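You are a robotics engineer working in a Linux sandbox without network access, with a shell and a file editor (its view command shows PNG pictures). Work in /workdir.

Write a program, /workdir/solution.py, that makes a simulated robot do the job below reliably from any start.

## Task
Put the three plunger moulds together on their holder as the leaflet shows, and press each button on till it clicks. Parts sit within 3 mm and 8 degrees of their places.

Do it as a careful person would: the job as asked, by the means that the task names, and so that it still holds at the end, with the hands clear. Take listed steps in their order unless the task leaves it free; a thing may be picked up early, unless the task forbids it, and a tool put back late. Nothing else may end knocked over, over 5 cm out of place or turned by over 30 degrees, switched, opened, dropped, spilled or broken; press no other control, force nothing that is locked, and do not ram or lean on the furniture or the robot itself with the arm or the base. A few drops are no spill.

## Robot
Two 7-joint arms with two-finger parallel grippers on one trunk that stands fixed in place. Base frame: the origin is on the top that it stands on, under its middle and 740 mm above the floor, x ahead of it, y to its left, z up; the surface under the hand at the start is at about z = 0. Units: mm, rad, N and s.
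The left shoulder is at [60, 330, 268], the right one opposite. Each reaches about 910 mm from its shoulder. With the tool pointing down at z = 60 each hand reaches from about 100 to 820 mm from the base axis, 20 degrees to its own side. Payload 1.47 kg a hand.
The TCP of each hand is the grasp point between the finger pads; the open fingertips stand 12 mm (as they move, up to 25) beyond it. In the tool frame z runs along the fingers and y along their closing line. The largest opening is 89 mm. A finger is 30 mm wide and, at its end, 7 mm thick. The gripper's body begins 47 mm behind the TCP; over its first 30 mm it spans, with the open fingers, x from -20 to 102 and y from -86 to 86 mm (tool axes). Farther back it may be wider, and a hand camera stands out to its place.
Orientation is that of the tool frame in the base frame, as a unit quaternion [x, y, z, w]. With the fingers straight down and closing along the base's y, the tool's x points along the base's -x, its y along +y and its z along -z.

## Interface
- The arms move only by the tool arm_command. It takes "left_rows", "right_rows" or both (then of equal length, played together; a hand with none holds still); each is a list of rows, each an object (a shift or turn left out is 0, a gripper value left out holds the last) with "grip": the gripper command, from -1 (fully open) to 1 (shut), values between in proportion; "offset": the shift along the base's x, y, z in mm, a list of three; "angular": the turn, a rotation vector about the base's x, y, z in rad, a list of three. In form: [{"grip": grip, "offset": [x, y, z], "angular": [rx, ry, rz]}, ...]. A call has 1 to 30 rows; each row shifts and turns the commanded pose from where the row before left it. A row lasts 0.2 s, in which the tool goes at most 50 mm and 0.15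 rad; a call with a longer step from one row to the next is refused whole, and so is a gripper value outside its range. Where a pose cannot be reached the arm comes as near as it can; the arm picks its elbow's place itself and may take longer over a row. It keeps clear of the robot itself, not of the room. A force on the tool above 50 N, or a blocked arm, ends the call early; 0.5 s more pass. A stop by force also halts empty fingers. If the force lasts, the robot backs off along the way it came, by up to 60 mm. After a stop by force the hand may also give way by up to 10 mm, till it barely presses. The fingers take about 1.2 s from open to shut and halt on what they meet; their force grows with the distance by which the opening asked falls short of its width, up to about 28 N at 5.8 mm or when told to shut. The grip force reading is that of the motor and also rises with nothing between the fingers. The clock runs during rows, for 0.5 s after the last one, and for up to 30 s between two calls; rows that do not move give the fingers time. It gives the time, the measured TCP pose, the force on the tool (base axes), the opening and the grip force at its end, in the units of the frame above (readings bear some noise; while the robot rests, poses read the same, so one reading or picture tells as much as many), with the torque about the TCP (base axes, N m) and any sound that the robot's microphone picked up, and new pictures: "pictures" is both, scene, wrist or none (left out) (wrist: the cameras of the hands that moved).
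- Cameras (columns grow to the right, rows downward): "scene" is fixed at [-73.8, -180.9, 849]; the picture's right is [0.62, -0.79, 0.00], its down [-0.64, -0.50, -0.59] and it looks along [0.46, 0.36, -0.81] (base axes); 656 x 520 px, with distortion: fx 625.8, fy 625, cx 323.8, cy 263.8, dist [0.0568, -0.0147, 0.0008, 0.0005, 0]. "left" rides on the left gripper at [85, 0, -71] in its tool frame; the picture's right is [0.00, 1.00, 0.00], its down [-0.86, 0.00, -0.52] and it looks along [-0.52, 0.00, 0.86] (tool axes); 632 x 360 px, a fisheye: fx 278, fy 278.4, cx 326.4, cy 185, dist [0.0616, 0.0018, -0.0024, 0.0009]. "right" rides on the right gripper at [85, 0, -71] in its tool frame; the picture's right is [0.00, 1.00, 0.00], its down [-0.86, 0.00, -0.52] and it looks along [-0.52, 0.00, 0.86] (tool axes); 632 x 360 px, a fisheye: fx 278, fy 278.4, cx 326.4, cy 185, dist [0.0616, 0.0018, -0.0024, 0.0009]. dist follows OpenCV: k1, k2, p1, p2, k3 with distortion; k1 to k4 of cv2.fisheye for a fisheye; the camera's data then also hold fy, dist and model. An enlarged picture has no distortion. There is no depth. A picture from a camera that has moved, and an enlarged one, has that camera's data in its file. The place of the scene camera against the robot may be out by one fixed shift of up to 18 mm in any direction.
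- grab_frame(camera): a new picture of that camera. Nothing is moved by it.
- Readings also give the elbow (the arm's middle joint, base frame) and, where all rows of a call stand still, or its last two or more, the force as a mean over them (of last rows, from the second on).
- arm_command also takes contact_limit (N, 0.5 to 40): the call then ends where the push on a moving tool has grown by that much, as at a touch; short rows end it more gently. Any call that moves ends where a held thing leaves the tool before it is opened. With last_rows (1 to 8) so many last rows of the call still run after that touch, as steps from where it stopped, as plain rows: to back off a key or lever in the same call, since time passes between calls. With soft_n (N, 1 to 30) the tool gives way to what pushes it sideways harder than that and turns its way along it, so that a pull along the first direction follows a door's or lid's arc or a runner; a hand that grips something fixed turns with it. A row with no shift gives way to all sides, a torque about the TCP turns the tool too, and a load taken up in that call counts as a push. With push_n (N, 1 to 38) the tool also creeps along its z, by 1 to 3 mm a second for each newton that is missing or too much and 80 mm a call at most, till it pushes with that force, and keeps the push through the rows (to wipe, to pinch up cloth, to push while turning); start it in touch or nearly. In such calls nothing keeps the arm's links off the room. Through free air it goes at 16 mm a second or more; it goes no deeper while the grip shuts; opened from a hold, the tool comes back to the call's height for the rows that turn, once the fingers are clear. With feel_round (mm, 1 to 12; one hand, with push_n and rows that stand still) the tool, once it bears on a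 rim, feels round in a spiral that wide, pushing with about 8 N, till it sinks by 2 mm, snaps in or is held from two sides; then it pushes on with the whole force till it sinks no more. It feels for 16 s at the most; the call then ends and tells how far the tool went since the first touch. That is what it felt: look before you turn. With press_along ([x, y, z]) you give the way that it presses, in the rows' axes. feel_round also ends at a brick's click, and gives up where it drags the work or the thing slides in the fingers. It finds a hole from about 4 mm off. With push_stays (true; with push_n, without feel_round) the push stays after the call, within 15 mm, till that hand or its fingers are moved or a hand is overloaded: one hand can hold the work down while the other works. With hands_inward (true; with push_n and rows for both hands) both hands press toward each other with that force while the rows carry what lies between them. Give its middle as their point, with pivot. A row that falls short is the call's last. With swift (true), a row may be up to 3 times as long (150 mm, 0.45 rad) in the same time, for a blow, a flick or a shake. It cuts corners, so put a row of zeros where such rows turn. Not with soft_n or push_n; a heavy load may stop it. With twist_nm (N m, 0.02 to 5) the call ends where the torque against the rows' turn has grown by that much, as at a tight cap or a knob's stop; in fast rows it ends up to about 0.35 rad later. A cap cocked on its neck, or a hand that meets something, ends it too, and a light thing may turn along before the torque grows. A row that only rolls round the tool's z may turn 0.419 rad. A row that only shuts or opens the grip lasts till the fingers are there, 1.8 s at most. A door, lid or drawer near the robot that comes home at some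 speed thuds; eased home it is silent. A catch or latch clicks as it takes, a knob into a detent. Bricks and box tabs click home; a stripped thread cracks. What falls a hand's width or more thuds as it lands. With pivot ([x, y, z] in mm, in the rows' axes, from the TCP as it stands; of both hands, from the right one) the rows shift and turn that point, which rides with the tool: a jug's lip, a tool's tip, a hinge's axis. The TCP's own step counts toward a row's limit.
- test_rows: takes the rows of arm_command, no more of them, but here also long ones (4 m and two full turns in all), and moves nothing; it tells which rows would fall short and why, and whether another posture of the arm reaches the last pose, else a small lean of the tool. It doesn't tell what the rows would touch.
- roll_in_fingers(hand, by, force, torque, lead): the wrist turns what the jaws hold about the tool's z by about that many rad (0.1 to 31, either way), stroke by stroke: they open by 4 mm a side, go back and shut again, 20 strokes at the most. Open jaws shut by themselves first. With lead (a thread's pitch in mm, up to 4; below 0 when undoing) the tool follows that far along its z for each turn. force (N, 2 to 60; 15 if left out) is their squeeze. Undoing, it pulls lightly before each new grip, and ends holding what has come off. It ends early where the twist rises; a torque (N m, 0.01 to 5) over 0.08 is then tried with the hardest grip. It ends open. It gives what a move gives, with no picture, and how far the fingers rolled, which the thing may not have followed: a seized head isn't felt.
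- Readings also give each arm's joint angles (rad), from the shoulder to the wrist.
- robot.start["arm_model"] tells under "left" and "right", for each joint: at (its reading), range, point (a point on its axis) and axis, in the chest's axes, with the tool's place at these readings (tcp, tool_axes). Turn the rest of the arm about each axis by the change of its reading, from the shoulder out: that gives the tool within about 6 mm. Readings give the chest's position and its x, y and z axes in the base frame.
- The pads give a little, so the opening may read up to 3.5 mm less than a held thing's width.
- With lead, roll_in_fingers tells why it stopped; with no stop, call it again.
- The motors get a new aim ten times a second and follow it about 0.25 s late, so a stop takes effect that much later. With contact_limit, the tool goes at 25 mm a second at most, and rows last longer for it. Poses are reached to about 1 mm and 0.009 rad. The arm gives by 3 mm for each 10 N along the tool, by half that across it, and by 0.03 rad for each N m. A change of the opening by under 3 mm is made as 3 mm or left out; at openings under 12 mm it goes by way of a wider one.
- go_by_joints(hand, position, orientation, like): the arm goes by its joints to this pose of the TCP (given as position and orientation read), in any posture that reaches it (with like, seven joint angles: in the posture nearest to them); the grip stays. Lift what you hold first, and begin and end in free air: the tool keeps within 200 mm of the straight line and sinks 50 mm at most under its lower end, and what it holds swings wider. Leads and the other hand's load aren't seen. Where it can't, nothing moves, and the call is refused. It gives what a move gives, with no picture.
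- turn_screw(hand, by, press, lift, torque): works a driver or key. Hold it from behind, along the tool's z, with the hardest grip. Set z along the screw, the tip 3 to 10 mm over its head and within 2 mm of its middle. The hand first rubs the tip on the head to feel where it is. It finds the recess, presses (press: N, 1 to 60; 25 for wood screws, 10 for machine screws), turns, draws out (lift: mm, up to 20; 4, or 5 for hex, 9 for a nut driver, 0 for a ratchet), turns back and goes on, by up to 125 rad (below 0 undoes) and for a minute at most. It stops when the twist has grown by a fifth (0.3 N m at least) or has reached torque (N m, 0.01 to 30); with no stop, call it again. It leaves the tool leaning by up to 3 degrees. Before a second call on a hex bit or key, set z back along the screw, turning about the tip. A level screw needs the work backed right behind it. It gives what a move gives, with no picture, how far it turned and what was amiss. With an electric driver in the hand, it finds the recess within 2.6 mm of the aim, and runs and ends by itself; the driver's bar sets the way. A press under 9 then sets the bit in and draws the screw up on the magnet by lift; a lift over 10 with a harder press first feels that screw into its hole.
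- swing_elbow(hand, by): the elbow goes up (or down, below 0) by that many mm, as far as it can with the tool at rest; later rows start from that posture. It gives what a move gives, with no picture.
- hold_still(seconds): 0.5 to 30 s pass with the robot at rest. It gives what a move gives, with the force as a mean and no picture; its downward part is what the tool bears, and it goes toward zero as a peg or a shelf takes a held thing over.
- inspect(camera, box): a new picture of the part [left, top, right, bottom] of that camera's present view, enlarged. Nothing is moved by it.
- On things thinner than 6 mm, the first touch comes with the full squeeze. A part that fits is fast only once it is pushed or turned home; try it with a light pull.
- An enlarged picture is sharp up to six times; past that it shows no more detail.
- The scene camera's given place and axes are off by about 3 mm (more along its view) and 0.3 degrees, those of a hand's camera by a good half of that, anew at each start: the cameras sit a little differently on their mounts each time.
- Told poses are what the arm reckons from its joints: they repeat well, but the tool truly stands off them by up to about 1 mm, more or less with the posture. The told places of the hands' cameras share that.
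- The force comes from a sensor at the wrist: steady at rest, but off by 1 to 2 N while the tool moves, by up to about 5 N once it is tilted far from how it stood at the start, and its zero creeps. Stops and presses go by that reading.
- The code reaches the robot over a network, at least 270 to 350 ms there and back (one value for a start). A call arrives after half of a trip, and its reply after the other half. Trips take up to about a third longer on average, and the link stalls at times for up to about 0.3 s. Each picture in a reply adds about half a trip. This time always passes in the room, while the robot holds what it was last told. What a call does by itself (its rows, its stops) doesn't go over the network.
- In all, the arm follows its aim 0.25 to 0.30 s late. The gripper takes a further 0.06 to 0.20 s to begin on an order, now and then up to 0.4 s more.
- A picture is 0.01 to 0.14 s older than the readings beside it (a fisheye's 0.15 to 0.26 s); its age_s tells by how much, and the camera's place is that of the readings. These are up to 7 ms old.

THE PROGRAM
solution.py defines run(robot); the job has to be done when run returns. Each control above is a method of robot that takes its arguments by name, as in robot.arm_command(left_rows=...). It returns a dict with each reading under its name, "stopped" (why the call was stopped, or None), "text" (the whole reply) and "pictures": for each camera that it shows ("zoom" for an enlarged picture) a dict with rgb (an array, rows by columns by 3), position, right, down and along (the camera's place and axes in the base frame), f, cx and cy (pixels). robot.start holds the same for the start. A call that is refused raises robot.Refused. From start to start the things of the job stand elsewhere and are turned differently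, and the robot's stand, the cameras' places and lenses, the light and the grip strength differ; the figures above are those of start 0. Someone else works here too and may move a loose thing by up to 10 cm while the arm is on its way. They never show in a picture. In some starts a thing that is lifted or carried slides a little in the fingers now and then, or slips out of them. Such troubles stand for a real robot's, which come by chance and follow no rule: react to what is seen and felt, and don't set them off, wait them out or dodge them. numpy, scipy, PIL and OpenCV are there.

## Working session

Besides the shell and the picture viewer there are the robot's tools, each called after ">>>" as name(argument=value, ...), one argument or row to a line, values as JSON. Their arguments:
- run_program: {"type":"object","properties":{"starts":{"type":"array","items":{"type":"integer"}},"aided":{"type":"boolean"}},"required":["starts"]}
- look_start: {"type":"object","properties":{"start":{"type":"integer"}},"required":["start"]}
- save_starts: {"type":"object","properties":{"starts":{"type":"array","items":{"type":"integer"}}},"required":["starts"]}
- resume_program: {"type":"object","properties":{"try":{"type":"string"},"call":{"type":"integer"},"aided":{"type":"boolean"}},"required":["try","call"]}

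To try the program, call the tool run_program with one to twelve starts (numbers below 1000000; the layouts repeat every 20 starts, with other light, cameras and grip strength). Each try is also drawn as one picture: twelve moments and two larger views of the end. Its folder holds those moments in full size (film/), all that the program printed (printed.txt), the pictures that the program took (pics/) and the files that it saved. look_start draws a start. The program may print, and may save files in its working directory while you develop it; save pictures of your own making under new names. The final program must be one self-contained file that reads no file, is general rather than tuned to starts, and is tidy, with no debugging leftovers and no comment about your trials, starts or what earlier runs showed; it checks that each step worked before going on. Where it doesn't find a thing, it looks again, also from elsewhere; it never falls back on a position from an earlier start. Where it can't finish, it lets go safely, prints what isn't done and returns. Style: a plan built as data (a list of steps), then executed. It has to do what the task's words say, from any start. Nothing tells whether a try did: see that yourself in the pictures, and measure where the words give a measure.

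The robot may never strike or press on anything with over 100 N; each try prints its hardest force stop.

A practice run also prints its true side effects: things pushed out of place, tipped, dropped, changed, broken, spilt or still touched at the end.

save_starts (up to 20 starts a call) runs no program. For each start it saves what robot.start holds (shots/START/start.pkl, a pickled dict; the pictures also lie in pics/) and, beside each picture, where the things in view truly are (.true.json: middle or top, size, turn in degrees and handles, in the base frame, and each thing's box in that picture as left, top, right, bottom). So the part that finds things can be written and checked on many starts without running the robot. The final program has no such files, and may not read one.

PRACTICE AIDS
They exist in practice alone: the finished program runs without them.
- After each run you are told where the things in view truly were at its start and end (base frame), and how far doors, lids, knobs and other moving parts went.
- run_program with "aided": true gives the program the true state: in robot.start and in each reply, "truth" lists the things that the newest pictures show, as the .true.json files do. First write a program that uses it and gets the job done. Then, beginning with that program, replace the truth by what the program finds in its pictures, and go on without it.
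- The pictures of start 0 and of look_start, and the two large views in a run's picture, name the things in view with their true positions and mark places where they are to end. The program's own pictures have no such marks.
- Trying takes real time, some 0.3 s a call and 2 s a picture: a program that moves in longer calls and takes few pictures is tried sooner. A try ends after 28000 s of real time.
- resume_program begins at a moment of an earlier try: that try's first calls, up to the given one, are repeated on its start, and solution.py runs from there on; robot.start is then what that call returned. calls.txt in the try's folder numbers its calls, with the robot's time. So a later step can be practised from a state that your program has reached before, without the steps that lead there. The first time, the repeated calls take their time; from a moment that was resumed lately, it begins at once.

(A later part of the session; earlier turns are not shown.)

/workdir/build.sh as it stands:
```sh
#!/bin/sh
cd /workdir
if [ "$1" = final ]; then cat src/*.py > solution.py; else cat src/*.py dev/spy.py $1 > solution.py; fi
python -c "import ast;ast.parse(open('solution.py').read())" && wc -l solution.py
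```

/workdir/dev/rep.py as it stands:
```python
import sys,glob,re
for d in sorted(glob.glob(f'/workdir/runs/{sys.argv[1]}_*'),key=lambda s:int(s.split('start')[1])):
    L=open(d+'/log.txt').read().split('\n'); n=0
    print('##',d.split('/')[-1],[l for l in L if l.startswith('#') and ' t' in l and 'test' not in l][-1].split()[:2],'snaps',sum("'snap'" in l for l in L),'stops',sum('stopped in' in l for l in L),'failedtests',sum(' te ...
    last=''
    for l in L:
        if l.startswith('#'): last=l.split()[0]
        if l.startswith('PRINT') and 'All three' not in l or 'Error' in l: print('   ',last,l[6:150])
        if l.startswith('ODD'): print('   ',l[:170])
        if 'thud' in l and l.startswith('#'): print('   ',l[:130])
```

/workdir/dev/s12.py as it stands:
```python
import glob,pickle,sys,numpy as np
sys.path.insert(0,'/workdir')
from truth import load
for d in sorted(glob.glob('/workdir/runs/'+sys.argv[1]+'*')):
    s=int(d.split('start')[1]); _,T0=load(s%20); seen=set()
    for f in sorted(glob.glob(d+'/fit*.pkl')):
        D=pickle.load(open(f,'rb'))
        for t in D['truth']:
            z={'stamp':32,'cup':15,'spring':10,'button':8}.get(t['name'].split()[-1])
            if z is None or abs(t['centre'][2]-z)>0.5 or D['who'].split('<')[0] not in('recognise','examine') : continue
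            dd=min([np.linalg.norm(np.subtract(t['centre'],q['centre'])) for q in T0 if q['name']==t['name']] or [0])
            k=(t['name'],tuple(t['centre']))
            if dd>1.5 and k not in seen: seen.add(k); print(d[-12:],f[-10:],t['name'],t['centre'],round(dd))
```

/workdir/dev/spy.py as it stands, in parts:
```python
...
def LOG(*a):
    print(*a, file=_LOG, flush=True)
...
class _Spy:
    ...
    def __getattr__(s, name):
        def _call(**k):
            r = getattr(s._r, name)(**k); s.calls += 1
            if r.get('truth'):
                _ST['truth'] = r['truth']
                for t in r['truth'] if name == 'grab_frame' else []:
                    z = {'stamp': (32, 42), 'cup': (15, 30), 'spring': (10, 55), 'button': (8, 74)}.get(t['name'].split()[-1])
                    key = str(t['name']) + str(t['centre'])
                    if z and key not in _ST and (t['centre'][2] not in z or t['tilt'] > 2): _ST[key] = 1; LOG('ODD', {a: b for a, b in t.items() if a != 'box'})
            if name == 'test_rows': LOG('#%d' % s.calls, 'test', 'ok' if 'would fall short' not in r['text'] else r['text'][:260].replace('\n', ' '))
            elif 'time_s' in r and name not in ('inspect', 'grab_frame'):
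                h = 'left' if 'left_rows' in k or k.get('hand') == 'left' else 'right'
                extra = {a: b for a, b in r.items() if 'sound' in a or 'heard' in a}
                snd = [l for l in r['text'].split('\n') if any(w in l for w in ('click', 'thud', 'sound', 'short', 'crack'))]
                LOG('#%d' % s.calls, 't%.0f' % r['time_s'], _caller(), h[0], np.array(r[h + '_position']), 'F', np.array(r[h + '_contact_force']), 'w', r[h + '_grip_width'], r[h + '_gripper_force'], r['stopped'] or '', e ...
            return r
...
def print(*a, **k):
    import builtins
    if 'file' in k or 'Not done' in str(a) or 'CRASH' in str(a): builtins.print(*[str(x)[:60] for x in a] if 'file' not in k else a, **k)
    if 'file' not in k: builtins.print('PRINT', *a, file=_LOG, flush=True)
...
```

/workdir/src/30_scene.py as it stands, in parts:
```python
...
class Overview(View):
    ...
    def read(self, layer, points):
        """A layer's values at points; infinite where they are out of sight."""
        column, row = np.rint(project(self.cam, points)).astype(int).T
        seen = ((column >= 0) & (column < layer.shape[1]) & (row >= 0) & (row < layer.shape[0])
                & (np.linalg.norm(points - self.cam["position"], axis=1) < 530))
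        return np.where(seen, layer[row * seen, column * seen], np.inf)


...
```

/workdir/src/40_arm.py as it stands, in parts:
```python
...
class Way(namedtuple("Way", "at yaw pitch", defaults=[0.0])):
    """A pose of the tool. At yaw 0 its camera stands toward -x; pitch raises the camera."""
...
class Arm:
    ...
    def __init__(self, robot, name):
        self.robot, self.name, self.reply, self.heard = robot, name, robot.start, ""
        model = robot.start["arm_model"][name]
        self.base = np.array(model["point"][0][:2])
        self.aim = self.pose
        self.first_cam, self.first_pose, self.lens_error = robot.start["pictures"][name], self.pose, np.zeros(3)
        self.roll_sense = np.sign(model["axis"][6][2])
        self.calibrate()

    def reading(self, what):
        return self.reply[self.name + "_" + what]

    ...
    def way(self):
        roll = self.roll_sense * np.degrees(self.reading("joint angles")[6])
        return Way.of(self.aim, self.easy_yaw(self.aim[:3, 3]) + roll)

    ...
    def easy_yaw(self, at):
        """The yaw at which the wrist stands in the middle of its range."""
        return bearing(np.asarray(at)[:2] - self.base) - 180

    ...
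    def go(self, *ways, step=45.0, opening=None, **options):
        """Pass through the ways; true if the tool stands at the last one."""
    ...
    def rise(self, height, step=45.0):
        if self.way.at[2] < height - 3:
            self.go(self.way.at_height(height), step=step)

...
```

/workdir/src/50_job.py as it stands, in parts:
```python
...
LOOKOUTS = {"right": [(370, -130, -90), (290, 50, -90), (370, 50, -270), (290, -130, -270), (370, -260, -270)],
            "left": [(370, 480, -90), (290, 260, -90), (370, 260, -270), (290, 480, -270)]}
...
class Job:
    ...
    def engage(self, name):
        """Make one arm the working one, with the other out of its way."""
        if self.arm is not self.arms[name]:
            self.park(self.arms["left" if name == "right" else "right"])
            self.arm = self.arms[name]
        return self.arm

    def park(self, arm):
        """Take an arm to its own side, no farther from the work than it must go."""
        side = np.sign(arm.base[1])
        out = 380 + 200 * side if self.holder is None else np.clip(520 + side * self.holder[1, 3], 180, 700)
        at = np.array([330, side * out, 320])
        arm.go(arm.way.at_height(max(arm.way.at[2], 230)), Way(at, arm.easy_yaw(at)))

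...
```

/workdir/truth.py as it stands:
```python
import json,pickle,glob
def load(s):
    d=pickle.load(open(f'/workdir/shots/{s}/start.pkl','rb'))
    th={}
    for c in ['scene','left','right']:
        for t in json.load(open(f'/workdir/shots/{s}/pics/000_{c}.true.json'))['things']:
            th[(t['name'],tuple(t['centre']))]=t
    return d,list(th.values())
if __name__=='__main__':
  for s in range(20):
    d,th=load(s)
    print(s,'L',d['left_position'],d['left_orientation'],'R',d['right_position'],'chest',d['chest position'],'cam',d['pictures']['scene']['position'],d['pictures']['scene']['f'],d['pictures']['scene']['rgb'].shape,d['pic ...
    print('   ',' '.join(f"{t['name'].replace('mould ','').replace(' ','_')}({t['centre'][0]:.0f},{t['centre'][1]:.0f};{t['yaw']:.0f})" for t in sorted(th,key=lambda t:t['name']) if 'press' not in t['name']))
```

>>> run_program(
  starts=[57,58,59,60,61,62,63,64,65,66,67,68],
  aided=true,
)

```text
start 57: the program ran to its end; ended at 436 s after 296 calls; force stops 0; side effects: none; picture: runs/015_start57/film.png
truly, at the start (base frame, mm): round stamp middle [249.0, 173.0, 32.0], turned -14.0 degrees; round mould cup middle [448.0, -44.0, 15.0], turned 64.0 degrees; mould spring middle [475.0, 266.0, 10.0], turned -174.0 degrees; square stamp middle [303.0, 215.0, 32.0], turned -20.0 degrees; square mould cup middle [218.0, -168.0, 15.0], turned -9.0 degrees; mould spring middle [295.0, 305.0, 10.0], turned -33.0 degrees; hexagon stamp middle [167.0, 75.0, 32.0], turned -53.0 degrees; hexagon mould cup middle [414.0, -212.0, 15.0], turned 94.0 degrees; mould spring middle [345.0, 315.0, 10.0], turned -101.0 degrees; mould button middle [475.0, -159.0, 8.0], turned 120.0 degrees; mould button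 middle [275.0, -74.0, 8.0], turned -29.0 degrees; mould button middle [389.0, 196.0, 8.0], turned -147.0 degrees; leaflet middle [622.0, 40.0, 133.0], turned -90.0 degrees; press die middle [343.0, -290.0, 4.0], turned -90.0 degrees; press barrel middle [433.0, -340.0, 44.0], turned -90.0 degrees; press die middle [258.0, -290.0, 4.0], turned -90.0 degrees
truly, at the end (base frame, mm): round mould cup middle [342.0, 116.0, 30.0], turned 56.0 degrees; mould spring middle [342.0, 116.0, 55.0], turned -173.0 degrees; square mould cup middle [342.0, 41.0, 30.0], turned 0.0 degrees; mould spring middle [342.0, 41.0, 55.0], turned -42.0 degrees; hexagon stamp middle [343.0, -35.0, 42.0], turned -30.0 degrees; hexagon mould cup middle [342.0, -35.0, 30.0], turned 90.0 degrees; mould spring middle [342.0, -35.0, 55.0], turned -98.0 degrees; mould button middle [343.0, 41.0, 74.0], turned 134.0 degrees; mould button middle [343.0, -35.0, 74.0], turned 9.0 degrees; mould button middle [343.0, 116.0, 74.0], turned -139.0 degrees; press barrel middle [433.0, -340.0, 44.0], turned -90.0 degrees; press piston middle [338.0, -605.0, 35.0], turned -90.0 degrees; press die middle [343.0, -365.0, 4.0], turned -90.0 degrees; press ring middle [253.0, -365.0, 11.0], turned -60.0 degrees; press die middle [343.0, -290.0, 4.0], turned -90.0 degrees; leaflet middle [622.0, -490.0, 133.0], turned -90.0 degrees

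start 58: the program ran to its end; ended at 203 s after 99 calls; force stops 0; side effects: none; picture: runs/015_start58/film.png
truly, at the start (base frame, mm): round stamp middle [422.0, 32.0, 32.0], turned -71.0 degrees; round mould cup middle [406.0, 159.0, 15.0], turned 8.0 degrees; mould spring middle [202.0, 157.0, 10.0], turned -15.0 degrees; square stamp middle [372.0, 296.0, 32.0], turned 54.0 degrees; square mould cup middle [423.0, -84.0, 15.0], turned -37.0 degrees; mould spring middle [443.0, 79.0, 10.0], turned -147.0 degrees; hexagon stamp middle [184.0, 284.0, 32.0], turned 135.0 degrees; hexagon mould cup middle [349.0, -169.0, 15.0], turned -90.0 degrees; mould spring middle [432.0, -168.0, 10.0], turned -40.0 degrees; mould button middle [308.0, -69.0, 8.0], turned 46.0 degrees; mould button middle [455.0, 122.0, 8.0], turned -4.0 degrees; mould button middle [467.0, 197.0, 8.0], turned 49.0 degrees; leaflet middle [611.0, 32.0, 133.0], turned -93.0 degrees; press barrel middle [433.0, -290.0, 44.0], turned -90.0 degrees; press die middle [343.0, -240.0, 4.0], turned -90.0 degrees
truly, at the end (base frame, mm): round stamp middle [344.0, 166.0, 42.0], turned -69.0 degrees; round mould cup middle [406.0, 159.0, 15.0], turned 8.0 degrees; mould spring middle [202.0, 157.0, 10.0], turned -15.0 degrees; square stamp middle [343.0, 90.0, 42.0], turned 90.0 degrees; square mould cup middle [423.0, -84.0, 15.0], turned -37.0 degrees; mould spring middle [443.0, 79.0, 10.0], turned -147.0 degrees; hexagon stamp middle [184.0, 284.0, 32.0], turned 135.0 degrees; hexagon mould cup middle [349.0, -169.0, 15.0], turned -90.0 degrees; mould spring middle [432.0, -168.0, 10.0], turned -40.0 degrees; mould button middle [308.0, -69.0, 8.0], turned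 46.0 degrees; mould button middle [455.0, 122.0, 8.0], turned -4.0 degrees; mould button middle [467.0, 197.0, 8.0], turned 49.0 degrees; press barrel middle [433.0, -290.0, 44.0], turned -90.0 degrees; press piston middle [338.0, -555.0, 35.0], turned -90.0 degrees; press die middle [343.0, -315.0, 4.0], turned -90.0 degrees; press ring middle [253.0, -315.0, 11.0], turned -60.0 degrees
Not done: set the hexagon stamp in its seat; put the round c

start 59: the program ran to its end; ended at 425 s after 240 calls; force stops 0; side effects: none; picture: runs/015_start59/film.png
truly, at the start (base frame, mm): round stamp middle [455.0, 77.0, 32.0], turned -152.0 degrees; round mould cup middle [445.0, 170.0, 15.0], turned -155.0 degrees; mould spring middle [477.0, 22.0, 10.0], turned -148.0 degrees; square stamp middle [108.0, 159.0, 32.0], turned 118.0 degrees; square mould cup middle [217.0, 18.0, 15.0], turned 71.0 degrees; mould spring middle [318.0, 256.0, 10.0], turned 32.0 degrees; hexagon stamp middle [376.0, 249.0, 32.0], turned 31.0 degrees; hexagon mould cup middle [183.0, -151.0, 15.0], turned 95.0 degrees; mould spring middle [423.0, -8.0, 10.0], turned 82.0 degrees; mould button middle [209.0, 112.0, 8.0], turned -115.0 degrees; mould button middle [434.0, 264.0, 8.0], turned -149.0 degrees; mould button middle [365.0, 377.0, 8.0], turned 172.0 degrees; leaflet middle [622.0, 90.0, 133.0], turned -90.0 degrees; press barrel middle [433.0, -290.0, 44.0], turned -90.0 degrees; press die middle [343.0, -240.0, 4.0], turned -90.0 degrees; press die middle [258.0, -240.0, 4.0], turned -90.0 degrees
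truly, at the end (base frame, mm): round stamp middle [344.0, 166.0, 42.0], turned -151.0 degrees; round mould cup middle [344.0, 166.0, 30.0], turned -154.0 degrees; mould spring middle [408.0, 9.0, 7.0], turned -125.0 degrees; square stamp middle [344.0, 89.0, 42.0], turned 90.0 degrees; square mould cup middle [344.0, 89.0, 30.0], turned 90.0 degrees; mould spring middle [344.0, 89.0, 55.0], turned 28.0 degrees; hexagon stamp middle [343.0, 14.0, 42.0], turned 30.0 degrees; hexagon mould cup middle [343.0, 14.0, 30.0], turned 90.0 degrees; mould spring middle [344.0, 166.0, 55.0], turned 83.0 degrees; mould button middle [209.0, 112.0, 8.0], turned -115.0 degrees; mould button middle [434.0, 264.0, 8.0], turned -149.0 degrees; mould button middle [365.0, 377.0, 8.0], turned 172.0 degrees; press barrel middle [433.0, -290.0, 44.0], turned -90.0 degrees; press piston middle [338.0, -555.0, 35.0], turned -90.0 degrees; press die middle [343.0, -315.0, 4.0], turned -90.0 degrees; press ring middle [253.0, -315.0, 11.0], turned -60.0 degrees
Not done: put a spring on the hexagon mould; put a button on

start 60: the program ran to its end; ended at 376 s after 241 calls; force stops 0; side effects: none; picture: runs/015_start60/film.png
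truly, at the start (base frame, mm): round stamp middle [340.0, 365.0, 32.0], turned -35.0 degrees; round mould cup middle [431.0, 3.0, 15.0], turned 162.0 degrees; mould spring middle [69.0, 226.0, 10.0], turned -170.0 degrees; square stamp middle [459.0, 303.0, 32.0], turned -176.0 degrees; square mould cup middle [234.0, 36.0, 15.0], turned -37.0 degrees; mould spring middle [287.0, 143.0, 10.0], turned -127.0 degrees; hexagon stamp middle [159.0, 63.0, 32.0], turned 14.0 degrees; hexagon mould cup middle [413.0, 204.0, 15.0], turned 88.0 degrees; mould spring middle [69.0, 86.0, 10.0], turned 9.0 degrees; mould button middle [435.0, 103.0, 8.0], turned -148.0 degrees; mould button middle [263.0, 193.0, 8.0], turned -81.0 degrees; mould button middle [316.0, -27.0, 8.0], turned -133.0 degrees; leaflet middle [622.0, 140.0, 133.0], turned -90.0 degrees; press barrel middle [433.0, -240.0, 44.0], turned -90.0 degrees; press die middle [343.0, -190.0, 4.0], turned -90.0 degrees; press die middle [258.0, -190.0, 4.0], turned -90.0 degrees
truly, at the end (base frame, mm): round stamp middle [343.0, 217.0, 42.0], turned -27.0 degrees; round mould cup middle [342.0, 216.0, 30.0], turned 169.0 degrees; mould spring middle [343.0, 217.0, 55.0], turned 175.0 degrees; square stamp middle [343.0, 141.0, 42.0], turned -180.0 degrees; square mould cup middle [343.0, 140.0, 30.0], turned -90.0 degrees; mould spring middle [344.0, 63.0, 55.0], turned -63.0 degrees; hexagon stamp middle [344.0, 64.0, 42.0], turned 30.0 degrees; hexagon mould cup middle [344.0, 63.0, 30.0], turned 30.0 degrees; mould spring middle [343.0, 142.0, 55.0], turned 23.0 degrees; mould button middle [343.0, 217.0, 74.0], turned -140.0 degrees; mould button middle [344.0, 64.0, 74.0], turned -65.0 degrees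; mould button middle [343.0, 141.0, 74.0], turned -136.0 degrees; press barrel middle [433.0, -240.0, 44.0], turned -90.0 degrees; press piston middle [338.0, -505.0, 35.0], turned -90.0 degrees; press die middle [343.0, -265.0, 4.0], turned -90.0 degrees; press ring middle [253.0, -265.0, 11.0], turned -60.0 degrees

start 61: the program ran to its end; ended at 213 s after 122 calls; force stops 0; side effects: none; picture: runs/015_start61/film.png
truly, at the start (base frame, mm): round stamp middle [411.0, 297.0, 32.0], turned 0.0 degrees; round mould cup middle [75.0, 56.0, 15.0], turned 10.0 degrees; mould spring middle [436.0, 16.0, 10.0], turned -1.0 degrees; square stamp middle [96.0, 228.0, 32.0], turned 161.0 degrees; square mould cup middle [158.0, 132.0, 15.0], turned -52.0 degrees; mould spring middle [446.0, -122.0, 10.0], turned -154.0 degrees; hexagon stamp middle [435.0, 226.0, 32.0], turned -96.0 degrees; hexagon mould cup middle [496.0, -55.0, 15.0], turned -25.0 degrees; mould spring middle [205.0, 74.0, 10.0], turned -149.0 degrees; mould button middle [420.0, 393.0, 8.0], turned -31.0 degrees; mould button middle [404.0, 112.0, 8.0], turned -91.0 degrees; mould button middle [241.0, 124.0, 8.0], turned 70.0 degrees; leaflet middle [603.0, 211.0, 133.0], turned -91.0 degrees; press barrel middle [433.0, -240.0, 44.0], turned -90.0 degrees; press die middle [343.0, -190.0, 4.0], turned -90.0 degrees; press die middle [258.0, -190.0, 4.0], turned -90.0 degrees
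truly, at the end (base frame, mm): round stamp middle [344.0, 216.0, 42.0], turned 8.0 degrees; round mould cup middle [75.0, 56.0, 15.0], turned 10.0 degrees; mould spring middle [436.0, 16.0, 10.0], turned -1.0 degrees; square stamp middle [342.0, 139.0, 42.0], turned -180.0 degrees; square mould cup middle [158.0, 132.0, 15.0], turned -52.0 degrees; mould spring middle [446.0, -122.0, 10.0], turned -154.0 degrees; hexagon stamp middle [342.0, 64.0, 42.0], turned -90.0 degrees; hexagon mould cup middle [496.0, -55.0, 15.0], turned -25.0 degrees; mould spring middle [205.0, 74.0, 10.0], turned -149.0 degrees; mould button middle [420.0, 393.0, 8.0], turned -31.0 degrees; mould button middle [404.0, 112.0, 8.0], turned -91.0 degrees; mould button middle [241.0, 124.0, 8.0], turned 70.0 degrees; press barrel middle [433.0, -240.0, 44.0], turned -90.0 degrees; press piston middle [338.0, -505.0, 35.0], turned -90.0 degrees; press die middle [343.0, -265.0, 4.0], turned -90.0 degrees; press ring middle [253.0, -265.0, 11.0], turned -60.0 degrees
Not done: put the round cup over its stamp; put the square c

start 62: the program ran to its end; ended at 442 s after 297 calls; force stops 0; side effects: none; picture: runs/015_start62/film.png
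truly, at the start (base frame, mm): round stamp middle [410.0, 32.0, 32.0], turned 78.0 degrees; round mould cup middle [261.0, -102.0, 15.0], turned 163.0 degrees; mould spring middle [182.0, 116.0, 10.0], turned 5.0 degrees; square stamp middle [439.0, 98.0, 32.0], turned 84.0 degrees; square mould cup middle [234.0, 87.0, 15.0], turned 110.0 degrees; mould spring middle [334.0, 223.0, 10.0], turned -122.0 degrees; hexagon stamp middle [281.0, 240.0, 32.0], turned -158.0 degrees; hexagon mould cup middle [220.0, -40.0, 15.0], turned -83.0 degrees; mould spring middle [340.0, 262.0, 10.0], turned -71.0 degrees; mould button middle [393.0, 181.0, 8.0], turned 59.0 degrees; mould button middle [470.0, -47.0, 8.0], turned 70.0 degrees; mould button middle [484.0, -242.0, 8.0], turned 124.0 degrees; leaflet middle [624.0, 31.0, 133.0], turned -90.0 degrees; press barrel middle [433.0, -340.0, 44.0], turned -90.0 degrees; press die middle [343.0, -290.0, 4.0], turned -90.0 degrees; press die middle [258.0, -290.0, 4.0], turned -90.0 degrees
truly, at the end (base frame, mm): round mould cup middle [342.0, 116.0, 30.0], turned 171.0 degrees; mould spring middle [343.0, 40.0, 55.0], turned -1.0 degrees; square mould cup middle [343.0, 40.0, 30.0], turned 90.0 degrees; mould spring middle [342.0, 116.0, 55.0], turned -150.0 degrees; hexagon stamp middle [343.0, -36.0, 42.0], turned -150.0 degrees; hexagon mould cup middle [342.0, -36.0, 30.0], turned -89.0 degrees; mould spring middle [342.0, -35.0, 55.0], turned -72.0 degrees; mould button middle [342.0, 40.0, 74.0], turned 43.0 degrees; mould button middle [343.0, -36.0, 74.0], turned 77.0 degrees; mould button middle [342.0, 116.0, 74.0], turned 131.0 degrees; press barrel middle [433.0, -340.0, 44.0], turned -90.0 degrees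; press piston middle [338.0, -605.0, 35.0], turned -90.0 degrees; press die middle [343.0, -365.0, 4.0], turned -90.0 degrees; press ring middle [253.0, -365.0, 11.0], turned -60.0 degrees; press die middle [343.0, -290.0, 4.0], turned -90.0 degrees; leaflet middle [622.0, -490.0, 133.0], turned -90.0 degrees

start 63: the program ran to its end; ended at 438 s after 311 calls; force stops 0; side effects: none; picture: runs/015_start63/film.png
truly, at the start (base frame, mm): round stamp middle [443.0, -54.0, 32.0], turned -28.0 degrees; round mould cup middle [225.0, -18.0, 15.0], turned 93.0 degrees; mould spring middle [343.0, -123.0, 10.0], turned -143.0 degrees; square stamp middle [469.0, 125.0, 32.0], turned 81.0 degrees; square mould cup middle [133.0, 21.0, 15.0], turned -133.0 degrees; mould spring middle [280.0, -11.0, 10.0], turned -126.0 degrees; hexagon stamp middle [271.0, 169.0, 32.0], turned 99.0 degrees; hexagon mould cup middle [443.0, -204.0, 15.0], turned -171.0 degrees; mould spring middle [205.0, 97.0, 10.0], turned -178.0 degrees; mould button middle [238.0, -136.0, 8.0], turned 152.0 degrees; mould button middle [352.0, -181.0, 8.0], turned -121.0 degrees; mould button middle [410.0, 215.0, 8.0], turned -89.0 degrees; press barrel middle [433.0, -340.0, 44.0], turned -90.0 degrees; press die middle [343.0, -290.0, 4.0], turned -90.0 degrees; leaflet middle [621.0, 18.0, 133.0], turned -91.0 degrees; press die middle [258.0, -290.0, 4.0], turned -90.0 degrees
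truly, at the end (base frame, mm): round mould cup middle [343.0, 116.0, 30.0], turned 116.0 degrees; mould spring middle [344.0, 41.0, 55.0], turned -145.0 degrees; square mould cup middle [344.0, 40.0, 30.0], turned 90.0 degrees; mould spring middle [343.0, 116.0, 55.0], turned -65.0 degrees; hexagon stamp middle [343.0, -36.0, 42.0], turned 90.0 degrees; hexagon mould cup middle [343.0, -35.0, 30.0], turned -150.0 degrees; mould spring middle [343.0, -35.0, 55.0], turned 174.0 degrees; mould button middle [343.0, -36.0, 74.0], turned 145.0 degrees; mould button middle [343.0, 116.0, 74.0], turned -128.0 degrees; mould button middle [343.0, 40.0, 74.0], turned -89.0 degrees; press barrel middle [433.0, -340.0, 44.0], turned -90.0 degrees; press piston middle [338.0, -605.0, 35.0], turned -90.0 degrees; press die middle [343.0, -365.0, 4.0], turned -90.0 degrees; press ring middle [253.0, -365.0, 11.0], turned -60.0 degrees; press die middle [343.0, -290.0, 4.0], turned -90.0 degrees; leaflet middle [622.0, -490.0, 133.0], turned -90.0 degrees

start 64: the program ran to its end; ended at 634 s after 384 calls; force stops 0; side effects: none; picture: runs/015_start64/film.png
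truly, at the start (base frame, mm): round stamp middle [172.0, 42.0, 32.0], turned -52.0 degrees; round mould cup middle [356.0, -129.0, 15.0], turned 115.0 degrees; mould spring middle [424.0, 74.0, 10.0], turned 176.0 degrees; square stamp middle [295.0, 259.0, 32.0], turned -96.0 degrees; square mould cup middle [153.0, -200.0, 15.0], turned 72.0 degrees; mould spring middle [146.0, 104.0, 10.0], turned -9.0 degrees; hexagon stamp middle [109.0, 46.0, 32.0], turned 117.0 degrees; hexagon mould cup middle [215.0, 158.0, 15.0], turned -153.0 degrees; mould spring middle [144.0, -25.0, 10.0], turned 44.0 degrees; mould button middle [434.0, 116.0, 8.0], turned 128.0 degrees; mould button middle [374.0, 22.0, 8.0], turned -141.0 degrees; mould button middle [155.0, -123.0, 8.0], turned -157.0 degrees; leaflet middle [572.0, 40.0, 133.0], turned -90.0 degrees
truly, at the end (base frame, mm): round mould cup middle [293.0, 116.0, 30.0], turned 116.0 degrees; mould spring middle [293.0, -35.0, 55.0], turned -171.0 degrees; square mould cup middle [293.0, 41.0, 30.0], turned 0.0 degrees; mould spring middle [293.0, 116.0, 55.0], turned -3.0 degrees; hexagon stamp middle [293.0, -35.0, 42.0], turned 90.0 degrees; hexagon mould cup middle [293.0, -35.0, 30.0], turned -151.0 degrees; mould spring middle [293.0, 41.0, 55.0], turned 157.0 degrees; mould button middle [292.0, 40.0, 74.0], turned 167.0 degrees; mould button middle [293.0, 116.0, 74.0], turned -153.0 degrees; mould button middle [293.0, -35.0, 74.0], turned -154.0 degrees; press barrel middle [383.0, -340.0, 44.0], turned -90.0 degrees; press piston middle [288.0, -605.0, 35.0], turned -90.0 degrees; leaflet middle [572.0, -490.0, 133.0], turned -90.0 degrees; press die middle [293.0, -365.0, 4.0], turned -90.0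 degrees; press ring middle [203.0, -365.0, 11.0], turned -60.0 degrees; press die middle [293.0, -290.0, 4.0], turned -90.0 degrees

start 65: the program ran to its end; ended at 396 s after 279 calls; force stops 0; side effects: none; picture: runs/015_start65/film.png
truly, at the start (base frame, mm): round stamp middle [421.0, 129.0, 32.0], turned -99.0 degrees; round mould cup middle [250.0, 107.0, 15.0], turned 65.0 degrees; mould spring middle [425.0, -63.0, 10.0], turned -88.0 degrees; square stamp middle [400.0, 233.0, 32.0], turned -66.0 degrees; square mould cup middle [147.0, 79.0, 15.0], turned 58.0 degrees; mould spring middle [473.0, 147.0, 10.0], turned -103.0 degrees; hexagon stamp middle [180.0, 266.0, 32.0], turned 146.0 degrees; hexagon mould cup middle [218.0, -95.0, 15.0], turned -56.0 degrees; mould spring middle [320.0, 296.0, 10.0], turned 120.0 degrees; mould button middle [394.0, -142.0, 8.0], turned -94.0 degrees; mould button middle [407.0, -17.0, 8.0], turned -30.0 degrees; mould button middle [271.0, -9.0, 8.0], turned -108.0 degrees; leaflet middle [615.0, 35.0, 133.0], turned -90.0 degrees; press barrel middle [433.0, -340.0, 44.0], turned -90.0 degrees; press die middle [343.0, -290.0, 4.0], turned -90.0 degrees
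truly, at the end (base frame, mm): round stamp middle [343.0, 117.0, 42.0], turned -91.0 degrees; round mould cup middle [343.0, 117.0, 30.0], turned 58.0 degrees; mould spring middle [343.0, 117.0, 55.0], turned -84.0 degrees; square stamp middle [342.0, 40.0, 42.0], turned -90.0 degrees; square mould cup middle [343.0, 40.0, 30.0], turned 0.0 degrees; mould spring middle [343.0, 41.0, 55.0], turned -82.0 degrees; hexagon stamp middle [342.0, -36.0, 42.0], turned 150.0 degrees; hexagon mould cup middle [343.0, -36.0, 30.0], turned -30.0 degrees; mould spring middle [343.0, -36.0, 55.0], turned 125.0 degrees; mould button middle [343.0, 117.0, 74.0], turned -101.0 degrees; mould button middle [342.0, 40.0, 74.0], turned -30.0 degrees; mould button middle [342.0, -36.0, 74.0], turned -70.0 degrees; press barrel middle [433.0, -340.0, 44.0], turned -90.0 degrees; press piston middle [338.0, -605.0, 35.0], turned -90.0 degrees; press die middle [343.0, -365.0, 4.0], turned -90.0 degrees; press ring middle [253.0, -365.0, 11.0], turned -60.0 degrees

start 66: the program ran to its end; ended at 429 s after 274 calls; force stops 0; side effects: none; picture: runs/015_start66/film.png
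truly, at the start (base frame, mm): round stamp middle [423.0, 135.0, 32.0], turned -39.0 degrees; round mould cup middle [180.0, 25.0, 15.0], turned -74.0 degrees; mould spring middle [422.0, 59.0, 10.0], turned 109.0 degrees; square stamp middle [378.0, 308.0, 32.0], turned -101.0 degrees; square mould cup middle [446.0, -214.0, 15.0], turned 136.0 degrees; mould spring middle [366.0, -71.0, 10.0], turned 122.0 degrees; hexagon stamp middle [242.0, 16.0, 32.0], turned -164.0 degrees; hexagon mould cup middle [138.0, -96.0, 15.0], turned -111.0 degrees; mould spring middle [239.0, -56.0, 10.0], turned -142.0 degrees; mould button middle [292.0, 357.0, 8.0], turned 80.0 degrees; mould button middle [340.0, 248.0, 8.0], turned -115.0 degrees; mould button middle [415.0, 199.0, 8.0], turned 59.0 degrees; leaflet middle [621.0, 76.0, 133.0], turned -90.0 degrees; press die middle [343.0, -240.0, 4.0], turned -90.0 degrees; press barrel middle [433.0, -290.0, 44.0], turned -90.0 degrees
truly, at the end (base frame, mm): round mould cup middle [343.0, 166.0, 30.0], turned -74.0 degrees; mould spring middle [343.0, 15.0, 55.0], turned 112.0 degrees; square mould cup middle [343.0, 91.0, 30.0], turned -180.0 degrees; mould spring middle [343.0, 91.0, 55.0], turned 114.0 degrees; hexagon stamp middle [343.0, 14.0, 42.0], turned -150.0 degrees; hexagon mould cup middle [343.0, 15.0, 30.0], turned -91.0 degrees; mould spring middle [342.0, 167.0, 55.0], turned -140.0 degrees; mould button middle [343.0, 14.0, 74.0], turned 79.0 degrees; mould button middle [343.0, 90.0, 74.0], turned -169.0 degrees; mould button middle [343.0, 167.0, 74.0], turned 59.0 degrees; press barrel middle [433.0, -290.0, 44.0], turned -90.0 degrees; press piston middle [338.0, -555.0, 35.0], turned -90.0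 degrees; press die middle [343.0, -315.0, 4.0], turned -90.0 degrees; press ring middle [253.0, -315.0, 11.0], turned -60.0 degrees; press die middle [343.0, -240.0, 4.0], turned -90.0 degrees; leaflet middle [622.0, -440.0, 133.0], turned -90.0 degrees

start 67: the program ran to its end; ended at 561 s after 394 calls; force stops 1, the hardest at 52 N; side effects: none; picture: runs/015_start67/film.png
truly, at the start (base frame, mm): round stamp middle [328.0, 253.0, 32.0], turned -12.0 degrees; round mould cup middle [262.0, 138.0, 15.0], turned -135.0 degrees; mould spring middle [270.0, 194.0, 10.0], turned 164.0 degrees; square stamp middle [417.0, 95.0, 32.0], turned -7.0 degrees; square mould cup middle [244.0, -141.0, 15.0], turned -76.0 degrees; mould spring middle [199.0, 245.0, 10.0], turned -49.0 degrees; hexagon stamp middle [246.0, 18.0, 32.0], turned -100.0 degrees; hexagon mould cup middle [435.0, -9.0, 15.0], turned -150.0 degrees; mould spring middle [430.0, 324.0, 10.0], turned 33.0 degrees; mould button middle [397.0, -276.0, 8.0], turned -42.0 degrees; mould button middle [177.0, 151.0, 8.0], turned 26.0 degrees; mould button middle [93.0, -149.0, 8.0], turned 12.0 degrees; leaflet middle [618.0, -44.0, 133.0], turned -90.0 degrees; press barrel middle [433.0, -340.0, 44.0], turned -90.0 degrees; press die middle [343.0, -290.0, 4.0], turned -90.0 degrees; press die middle [258.0, -290.0, 4.0], turned -90.0 degrees
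truly, at the end (base frame, mm): round mould cup middle [343.0, 116.0, 30.0], turned -127.0 degrees; mould spring middle [343.0, 40.0, 55.0], turned 166.0 degrees; square mould cup middle [343.0, 40.0, 30.0], turned -90.0 degrees; mould spring middle [343.0, 117.0, 55.0], turned -51.0 degrees; hexagon stamp middle [344.0, -36.0, 42.0], turned -90.0 degrees; hexagon mould cup middle [344.0, -36.0, 30.0], turned -149.0 degrees; mould spring middle [345.0, -36.0, 55.0], turned 47.0 degrees; mould button middle [343.0, 116.0, 74.0], turned 10.0 degrees; mould button middle [344.0, 40.0, 74.0], turned 26.0 degrees; mould button middle [344.0, -36.0, 74.0], turned 5.0 degrees; press barrel middle [433.0, -340.0, 44.0], turned -90.0 degrees; press piston middle [338.0, -605.0, 35.0], turned -90.0 degrees; press die middle [343.0, -365.0, 4.0], turned -90.0 degrees; press ring middle [253.0, -365.0, 11.0], turned -60.0 degrees; press die middle [343.0, -290.0, 4.0], turned -90.0 degrees; leaflet middle [622.0, -490.0, 133.0], turned -90.0 degrees

start 68: the program ran to its end; ended at 455 s after 273 calls; force stops 0; side effects: none; picture: runs/015_start68/film.png
truly, at the start (base frame, mm): round stamp middle [456.0, 304.0, 32.0], turned -97.0 degrees; round mould cup middle [282.0, 165.0, 15.0], turned -76.0 degrees; mould spring middle [339.0, 539.0, 10.0], turned 147.0 degrees; square stamp middle [145.0, 573.0, 32.0], turned 66.0 degrees; square mould cup middle [118.0, 196.0, 15.0], turned 108.0 degrees; mould spring middle [293.0, 488.0, 10.0], turned 160.0 degrees; hexagon stamp middle [458.0, 416.0, 32.0], turned -149.0 degrees; hexagon mould cup middle [200.0, 469.0, 15.0], turned -66.0 degrees; mould spring middle [201.0, 384.0, 10.0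], turned 24.0 degrees; mould button middle [472.0, 193.0, 8.0], turned -110.0 degrees; mould button middle [228.0, 227.0, 8.0], turned -10.0 degrees; mould button middle [156.0, 104.0, 8.0], turned -139.0 degrees; press barrel middle [433.0, -40.0, 44.0], turned -90.0 degrees; press die middle [343.0, 10.0, 4.0], turned -90.0 degrees; press die middle [343.0, -65.0, 4.0], turned -90.0 degrees; press die middle [258.0, 10.0, 4.0], turned -90.0 degrees
truly, at the end (base frame, mm): round stamp middle [344.0, 416.0, 42.0], turned -81.0 degrees; round mould cup middle [344.0, 416.0, 30.0], turned -58.0 degrees; mould spring middle [344.0, 265.0, 55.0], turned 152.0 degrees; square stamp middle [344.0, 340.0, 42.0], turned 90.0 degrees; square mould cup middle [344.0, 341.0, 30.0], turned 180.0 degrees; mould spring middle [344.0, 417.0, 55.0], turned 146.0 degrees; hexagon stamp middle [344.0, 264.0, 42.0], turned -150.0 degrees; hexagon mould cup middle [344.0, 265.0, 30.0], turned -90.0 degrees; mould spring middle [343.0, 341.0, 55.0], turned 35.0 degrees; mould button middle [344.0, 264.0, 74.0], turned -114.0 degrees; mould button middle [344.0, 416.0, 74.0], turned -24.0 degrees; mould button middle [344.0, 340.0, 74.0], turned -138.0 degrees; press barrel middle [433.0, -40.0, 44.0], turned -90.0 degrees; press die middle [343.0, -65.0, 4.0], turned -90.0 degrees; press ring middle [253.0, -65.0, 11.0], turned -60.0 degrees; press die middle [343.0, 10.0, 4.0], turned -90.0 degrees
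```

```bash
cd /workdir && python dev/rep.py 015; cd dev; python s12.py 015
```

```text
## 015_start57 ['#296', 't435'] snaps 3 stops 2 failedtests 28 surveys 2
    #225 To put a button on the square mould: the way was blocked.
## 015_start58 ['#99', 't203'] snaps 0 stops 0 failedtests 0 surveys 3
    #53 To set the hexagon stamp in its seat: no hexagon stamp is to be seen.
    #75 To set the hexagon stamp in its seat: no hexagon stamp is to be seen.
    #96 To set the hexagon stamp in its seat: no hexagon stamp is to be seen.
    #99 Not done: set the hexagon stamp in its seat; put the round cup over its stamp; put the square cup over its stamp; put the hexagon cup over its s
## 015_start59 ['#240', 't424'] snaps 0 stops 3 failedtests 0 surveys 4
    #150 To put a spring on the square mould: the spring slipped out of the fingers.
    ODD {'name': 'mould spring', 'centre': [408.0, 9.0, 7.0], 'size': [14.0, 14.0, 20.0], 'yaw': -125.0, 'tilt': 90, 'foot_top_z': [-3.0, 17.0]}
    #194 To put a spring on the hexagon mould: there is no spring where one was seen.
    #216 To put a spring on the hexagon mould: there is no clear way to take the spring.
    #237 To put a spring on the hexagon mould: there is no clear way to take the spring.
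    #240 Not done: put a spring on the hexagon mould; put a button on the round mould; press the round mould's button till it clicks; put a button on the
## 015_start60 ['#241', 't376'] snaps 3 stops 0 failedtests 0 surveys 1
## 015_start61 ['#122', 't213'] snaps 0 stops 2 failedtests 5 surveys 3
    #76 To put the round cup over its stamp: there is no clear way to take the round cup.
    #98 To put the round cup over its stamp: there is no clear way to take the round cup.
    #119 To put the round cup over its stamp: there is no clear way to take the round cup.
    #122 Not done: put the round cup over its stamp; put the square cup over its stamp; put the hexagon cup over its stamp; put a spring on the round mou
## 015_start62 ['#297', 't442'] snaps 3 stops 3 failedtests 22 surveys 2
    #202 To put a button on the round mould: the way was blocked.
## 015_start63 ['#311', 't438'] snaps 3 stops 0 failedtests 66 surveys 1
## 015_start64 ['#384', 't634'] snaps 3 stops 3 failedtests 18 surveys 5
    #92 To put the round cup over its stamp: the way was blocked.
    #158 To put the hexagon cup over its stamp: the fingers met something beside the hexagon cup.
    #188 To put the hexagon cup over its stamp: the fingers met something beside the hexagon cup.
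    #257 To put a spring on the square mould: the spring has moved.
## 015_start65 ['#279', 't395'] snaps 3 stops 1 failedtests 37 surveys 1
## 015_start66 ['#274', 't428'] snaps 3 stops 1 failedtests 2 surveys 2
    #131 To put a spring on the round mould: the spring has moved.
## 015_start67 ['#394', 't561'] snaps 3 stops 3 failedtests 84 surveys 3
    #169 To put a spring on the hexagon mould: the spring has moved.
    #334 To put a button on the hexagon mould: the way was blocked.
## 015_start68 ['#273', 't455'] snaps 3 stops 7 failedtests 1 surveys 2
    #182 To put a button on the round mould: the button has moved.
/015_start64 fit042.pkl mould spring [224.0, -59.0, 10.0] 87
/015_start66 fit033.pkl mould spring [416.0, -2.0, 10.0] 61
/015_start67 fit043.pkl mould spring [458.0, 280.0, 10.0] 52
/015_start68 fit048.pkl mould button [392.0, 135.0, 8.0] 99
```

```bash
cd /workdir/runs && for s in 57 62 64 67; do echo "#### $s"; grep -B9 "the way was blocked" 015_start$s/log.txt | cut -c1-250; done; grep -h "stopped in" 015*/log.txt | grep -v "place<" | cut -c1-250
```

```text
#### 57
#218 test left hand would fall short: row 3, 4, 6, 7, 8, 9 (row 3: the arm would meet the other arm; short by 56.0 mm and 0.559 rad; another posture of the arm reaches the last pose)
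#219 test left hand would fall short: row 4, 5, 8, 9, 10 (row 4: the arm would meet the other arm; short by 68.0 mm and 0.785 rad; another posture of the arm reaches the last pose)
#220 test left hand would fall short: row 3, 4, 6, 7, 8, 9 (row 3: the arm would meet the other arm; short by 54.0 mm and 0.489 rad; another posture of the arm reaches the last pose)
#221 test left hand would fall short: row 4, 5, 8, 9, 10 (row 4: the arm would meet the other arm; short by 68.0 mm and 0.838 rad; another posture of the arm reaches the last pose)
#222 test left hand would fall short: row 2, 3, 4, 5, 6, 7 (row 2: the arm would meet the other arm; short by 41.0 mm and 0.192 rad; another posture of the arm reaches the last pose)
#223 test ok
   grasp left (yaw -240 pitch 15) (yaw -241 pitch 15)
#224 t318 travel<fetch<mount l [ 465.2 -139.9  126.6] F [ 0.  -0.3  0.8] w 39.5 0.1   left hand out of reach, approached as far as the arm can: row 14 (row 14: the arm would meet the other arm; short by 22.0 mm and 0.122 rad)
#225 t319 travel<fetch<mount l [ 465.3 -139.6  126.7] F [-0.3 -0.2  0.6] w 39.5 0.0   left hand out of reach, approached as far as the arm can: row 1 (row 1: the arm would meet the other arm; short by 21.0 mm and 0.122 rad)
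PRINT To put a button on the square mould: the way was blocked.
#### 62
#195 test left hand would fall short: row 2, 3, 4, 5, 6 (row 2: the arm would meet the other arm; short by 184.0 mm and 0.349 rad; another posture of the arm reaches the last pose)
#196 test left hand would fall short: row 2, 3, 4, 5, 6 (row 2: the arm would meet the other arm; short by 165.0 mm and 0.384 rad; another posture of the arm reaches the last pose)
#197 test left hand would fall short: row 2, 3, 4, 5, 6 (row 2: the arm would meet the other arm; short by 137.0 mm and 0.436 rad; another posture of the arm reaches the last pose)
#198 test left hand would fall short: row 2, 3 (row 2: the arm would meet the other arm; short by 71.0 mm and 0.279 rad; another posture of the arm reaches the last pose)
#199 test left hand would fall short: row 2, 3 (row 2: the arm would meet the other arm; short by 70.0 mm and 0.349 rad; another posture of the arm reaches the last pose)
#200 test ok
   grasp left (yaw -270 pitch 30) (yaw -262 pitch 30)
#201 t287 travel<fetch<mount l [ 445.2 -182.7  128.5] F [0.  0.3 0.8] w 39.2 0.1   left hand out of reach, approached as far as the arm can: row 10 (row 10: the arm would meet the other arm; short by 23.0 mm and 0.14 rad)
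#202 t288 travel<fetch<mount l [ 445.  -182.5  128.4] F [0.  0.2 0.5] w 39.2 0.0   left hand out of reach, approached as far as the arm can: row 1 (row 1: the arm would meet the other arm; short by 23.0 mm and 0.14 rad)
PRINT To put a button on the round mould: the way was blocked.
#### 64
#85 test left hand would fall short: row 2, 3, 4, 5, 6 (row 2: the arm would meet the other arm; short by 9.0 mm and 0.192 rad; another posture of the arm reaches the last pose)
#86 test left hand would fall short: row 2, 3, 4, 5 (row 2: the arm would meet the other arm; short by 61.0 mm and 0.716 rad; another posture of the arm reaches the last pose)
#87 test left hand would fall short: row 2, 3, 4, 5, 6 (row 2: the arm would meet the other arm; short by 12.0 mm and 0.279 rad; another posture of the arm reaches the last pose)
#88 test left hand would fall short: row 2, 3, 4, 5 (row 2: the arm would meet the other arm; short by 64.0 mm and 0.209 rad; another posture of the arm reaches the last pose)
#89 test left hand would fall short: row 2, 3, 4, 5, 6 (row 2: the arm would meet the other arm; short by 71.0 mm and 0.175 rad; another posture of the arm reaches the last pose)
#90 test ok
   grasp left (yaw -240 pitch 15) (yaw -237 pitch 15)
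#91 t135 travel<fetch<mount l [332.2 -91.8 126.2] F [0.4 0.1 0.4] w 53.5 0.0   left hand out of reach, approached as far as the arm can: row 5 (row 5: the arm would meet the other arm; short by 7.0 mm and 0.052 rad)
#92 t136 travel<fetch<mount l [332.6 -92.6 126.1] F [0.4 0.  0.4] w 53.5 0.0   left hand out of reach, approached as far as the arm can: row 1 (row 1: the arm would meet the other arm; short by 13.0 mm and 0.105 rad)
PRINT To put the round cup over its stamp: the way was blocked.
#### 67
#327 test left hand would fall short: row 4, 5, 6, 7, 8, 9 (row 4: the arm would meet the other arm; short by 74.0 mm and 0.0 rad; another posture of the arm reaches the last pose)
#328 test left hand would fall short: row 5, 6, 7, 8, 9, 10 (row 5: the arm would meet the other arm; short by 74.0 mm and 0.0 rad; another posture of the arm reaches the last pose)
#329 test left hand would fall short: row 4, 5, 6, 7, 8, 9 (row 4: the arm would meet the other arm; short by 73.0 mm and 0.0 rad; another posture of the arm reaches the last pose)
#330 test left hand would fall short: row 5, 6, 7, 8, 9, 10 (row 5: the arm would meet the other arm; short by 74.0 mm and 0.0 rad; another posture of the arm reaches the last pose)
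#331 test left hand would fall short: row 5, 6, 7, 8, 9, 10 (row 5: the arm would meet the other arm; short by 74.0 mm and 0.0 rad; another posture of the arm reaches the last pose)
#332 test left hand would fall short: row 3, 4, 5, 6 (row 3: the arm would meet the other arm; short by 4.0 mm and 0.0 rad; another posture of the arm reaches the last pose)
#333 test ok
   grasp left (yaw -210 pitch 15) (yaw -217 pitch 15)
#334 t473 travel<fetch<mount l [  92.5 -148.6  313.2] F [-1.3  4.5  2.6] w 39.8 0.0 stopped in row 21 (left hand): the force on the tool passed its limit at 52 N (the readings are from after the stop) (hand on the other arm); the commanded pose is no
PRINT To put a button on the hexagon mould: the way was blocked.
#334 t473 travel<fetch<mount l [  92.5 -148.6  313.2] F [-1.3  4.5  2.6] w 39.8 0.0 stopped in row 21 (left hand): the force on the tool passed its limit at 52 N (the readings are from after the stop) (hand on the other arm); the commanded pose is no
#12 t26 park<engage<survey r [ 347.1 -211.9  287.9] F [ 0.  -0.3 -0.1] w 88.8 0.0 stopped in row 13 (right hand): the arm was blocked (forearm on something outside); the commanded pose is now the measured one  
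#196 t335 survey<recover<carry_out r [ 338.6 -129.2  229.8] F [-0.3 -0.3  0.6] w 88.8 0.2 stopped in row 3 (right hand): the arm was blocked (forearm on something outside); the commanded pose is now the measured one  
#198 t337 park<engage<survey r [ 339.  -131.9  231.3] F [ 0.1 -0.1  0.7] w 88.8 0.0 stopped in row 4 (right hand): the arm was blocked (forearm on something outside); the commanded pose is now the measured one  
#273 t455 park<withdraw<run r [ 339.  -134.3  232.5] F [ 0.  -0.1  0.9] w 88.8 0.0 stopped in row 4 (right hand): the arm was blocked (forearm on something outside); the commanded pose is now the measured one  
```

```bash
cd /workdir/runs && cat 015*/log.txt | grep " test " | grep -v "test ok" | sed -E 's/^#[0-9]+ //; s/-?[0-9]+(\.[0-9]+)?/N/g' | cut -c1-130 | sort | uniq -c | sort -rn | head; grep SURVEY 015_start58/log.txt | cut -c1-600; grep -A7 "== round cup" 015_start61/log.txt | head -9 | cut -c1-250
```

```text
     86 test left hand would fall short: row N, N, N, N, N (row N: the arm would meet the other arm; short by N mm and N rad; another post
     61 test left hand would fall short: row N, N, N, N (row N: the arm would meet the other arm; short by N mm and N rad; another posture
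     52 test left hand would fall short: row N, N, N, N, N, N (row N: the arm would meet the other arm; short by N mm and N rad; another p
     15 test left hand would fall short: row N, N, N (row N: the arm would meet the other arm; short by N mm and N rad; another posture of
      8 test right hand would fall short: row N, N, N, N (row N: joint N, N at its end (N is at the shoulder); short by N mm and N rad; an
      6 test left hand would fall short: row N, N, N, N, N, N (row N: joint N at its end (N is at the shoulder); short by N mm and N rad; 
      6 test left hand would fall short: row N, N (row N: the arm would meet the other arm; short by N mm and N rad; another posture of th
      5 test right hand would fall short: row N, N (row N: joint N, N at its end (N is at the shoulder); short by N mm and N rad; another 
      5 test left hand would fall short: row N, N, N, N, N (row N: joint N at its end (N is at the shoulder); short by N mm and N rad; ano
      4 test left hand would fall short: row N, N, N, N, N, N, N (row N: the arm would meet the other arm; short by N mm and N rad; anothe
SURVEY [343.   90.7  -0.3  90.1   0. ] square cup(423,-83;0)0.53 round cup(345,-316;0)0.33 round cup(405,158;0)0.51 hexagon cup(349,-168;0)0.49 square stamp(371,295;0)0.45 round stamp(422,31;0)0.42 button(466,195;0)0.79 button(455,122;0)0.66 button(307,-68;0)0.68 spring(444,80;0)0.81 spring(432,-166;0)0.70 spring(202,158;0)0.62
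SURVEY [343.   90.7  -0.3  90.1   0. ] square cup(422,-83;0)0.51 hexagon cup(350,-168;0)0.59 round cup(405,159;0)0.56 button(454,122;0)0.71 button(308,-68;0)0.68 button(466,196;0)0.75 spring(432,-166;0)0.77 spring(444,80;0)0.73 spring(204,158;0)0.57 spring(446,-308;0)0.34
SURVEY [343.   90.7  -0.3  90.1   0. ] square cup(422,-83;0)0.52 round cup(344,-316;0)0.35 round cup(406,157;0)0.54 hexagon cup(349,-168;0)0.48 button(466,195;0)0.84 button(455,122;0)0.67 button(307,-68;0)0.69 spring(444,78;0)0.88 spring(432,-168;0)0.72 spring(202,158;0)0.55
== round cup [74.3 55.7 13.7]
PRINT To put the round cup over its stamp: there is no clear way to take the round cup.
#78 t120 set_jaws<recover<carry_out l [342.   64.1 124.9] F [-0.1  0.3  0. ] w 35.6 0.0   
#79 t122 rise<recover<carry_out l [341.9  63.7 200.3] F [-0.2  0.1 -0.3] w 35.6 0.1   
#80 t126 park<engage<survey l [329.2 660.7 319.4] F [ 0.3  0.  -0.1] w 35.6 0.0   
#81 t128 survey<recover<carry_out r [ 401.6 -100.5  230.6] F [ 0.  -0.2 -0.3] w 88.9 0.0   
#83 t130 survey<recover<carry_out r [320.2  80.2 230.6] F [0.3 0.3 0.2] w 88.9 0.0   
#85 t136 survey<recover<carry_out r [400.8  79.7 230.5] F [ 0.1 -0.2  0. ] w 88.9 0.0   
--
```

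```bash
cd /workdir && python - <<'E'
s=open('dev/spy.py').read()
s=s.replace("""r[h + '_gripper_force'], r['stopped']""","""r[h + '_gripper_force'], 'E', np.array(r[h + '_elbow']).astype(int), r['stopped']""")
open('dev/spy.py','w').write(s)
import pickle
d=pickle.load(open('shots/8/start.pkl','rb'))
print(d['arm_model']['right']); print(d['right_elbow'],d['left_elbow'],d['right_joint angles'],d['left_joint angles'])
E
cat > dev/x1.py <<'E'

def run(robot):
    r=_Spy(robot); j=Job(r)
    def J(a): LOG('    J',np.array(a.reading('joint angles')),'yaw off',round(a.way.yaw-a.easy_yaw(a.way.at)))
    arm=j.engage('right'); J(arm); arm.rise(200)
    for x,y,yaw in LOOKOUTS['right']:
        arm.go(Way(np.array([x,y,230.]),yaw)); J(arm)
    arm.reply=r.swing_elbow(hand='right',by=200); LOG(arm.reply['text'][:300]); J(arm)
    j.park(arm); J(arm)
    arm.reply=r.swing_elbow(hand='right',by=200); J(arm)
    for at in ((330,-330,320),(200,-330,500),(330,-330,500),(500,-330,450)):
        at=np.array(at,float); arm.go(Way(at,arm.easy_yaw(at))); J(arm)
E
./build.sh dev/x1.py
```

```text
{'at': [0.79954, 0.08308, 0.0644, 1.68215, -0.00524, 1.37706, -2.27643], 'range': [[-3.05433, 3.05433], [-2.02458, 2.05949], [-3.05433, 3.05433], [-0.05236, 3.15905], [-3.05433, 3.05433], [-1.65806, 3.10669], [-3.05433, 3.05433]], 'point': [[60.0, -330.0, 0.0], [60.0, -330.0, 0.0], [77.0, -312.6, 292.0], [110.9, -272.8, 287.7], [339.0, -5.9, 297.6], [339.0, -5.9, 297.6], [388.3, 51.9, 200.5]], 'axis': [[0.0, 0.0, 1.0], [-0.7171, 0.697, 0.0], [0.0579, 0.0595, 0.9965], [-0.7602, 0.6496, 0.0053], [0.6366, 0.7466, -0.1931], [-0.7609, 0.6488, 0.0001], [-0.0005, -0.0004, -1.0]], 'slides': [False, False, False, False, False, False, False], 'tcp': [388.2, 51.8, 50.7], 'tool_axes': [[-1.0, 0.0004, 0.0005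], [0.0004, 1.0, -0.0004], [-0.0005, -0.0004, -1.0]]}
[111.1, -273.1, 555.9] [57.0, 303.1, 563.9] [0.799, 0.084, 0.065, 1.682, -0.005, 1.377, -2.276] [-1.513, -0.267, -0.033, 2.072, -0.009, 1.337, 1.6]
1131 solution.py
```

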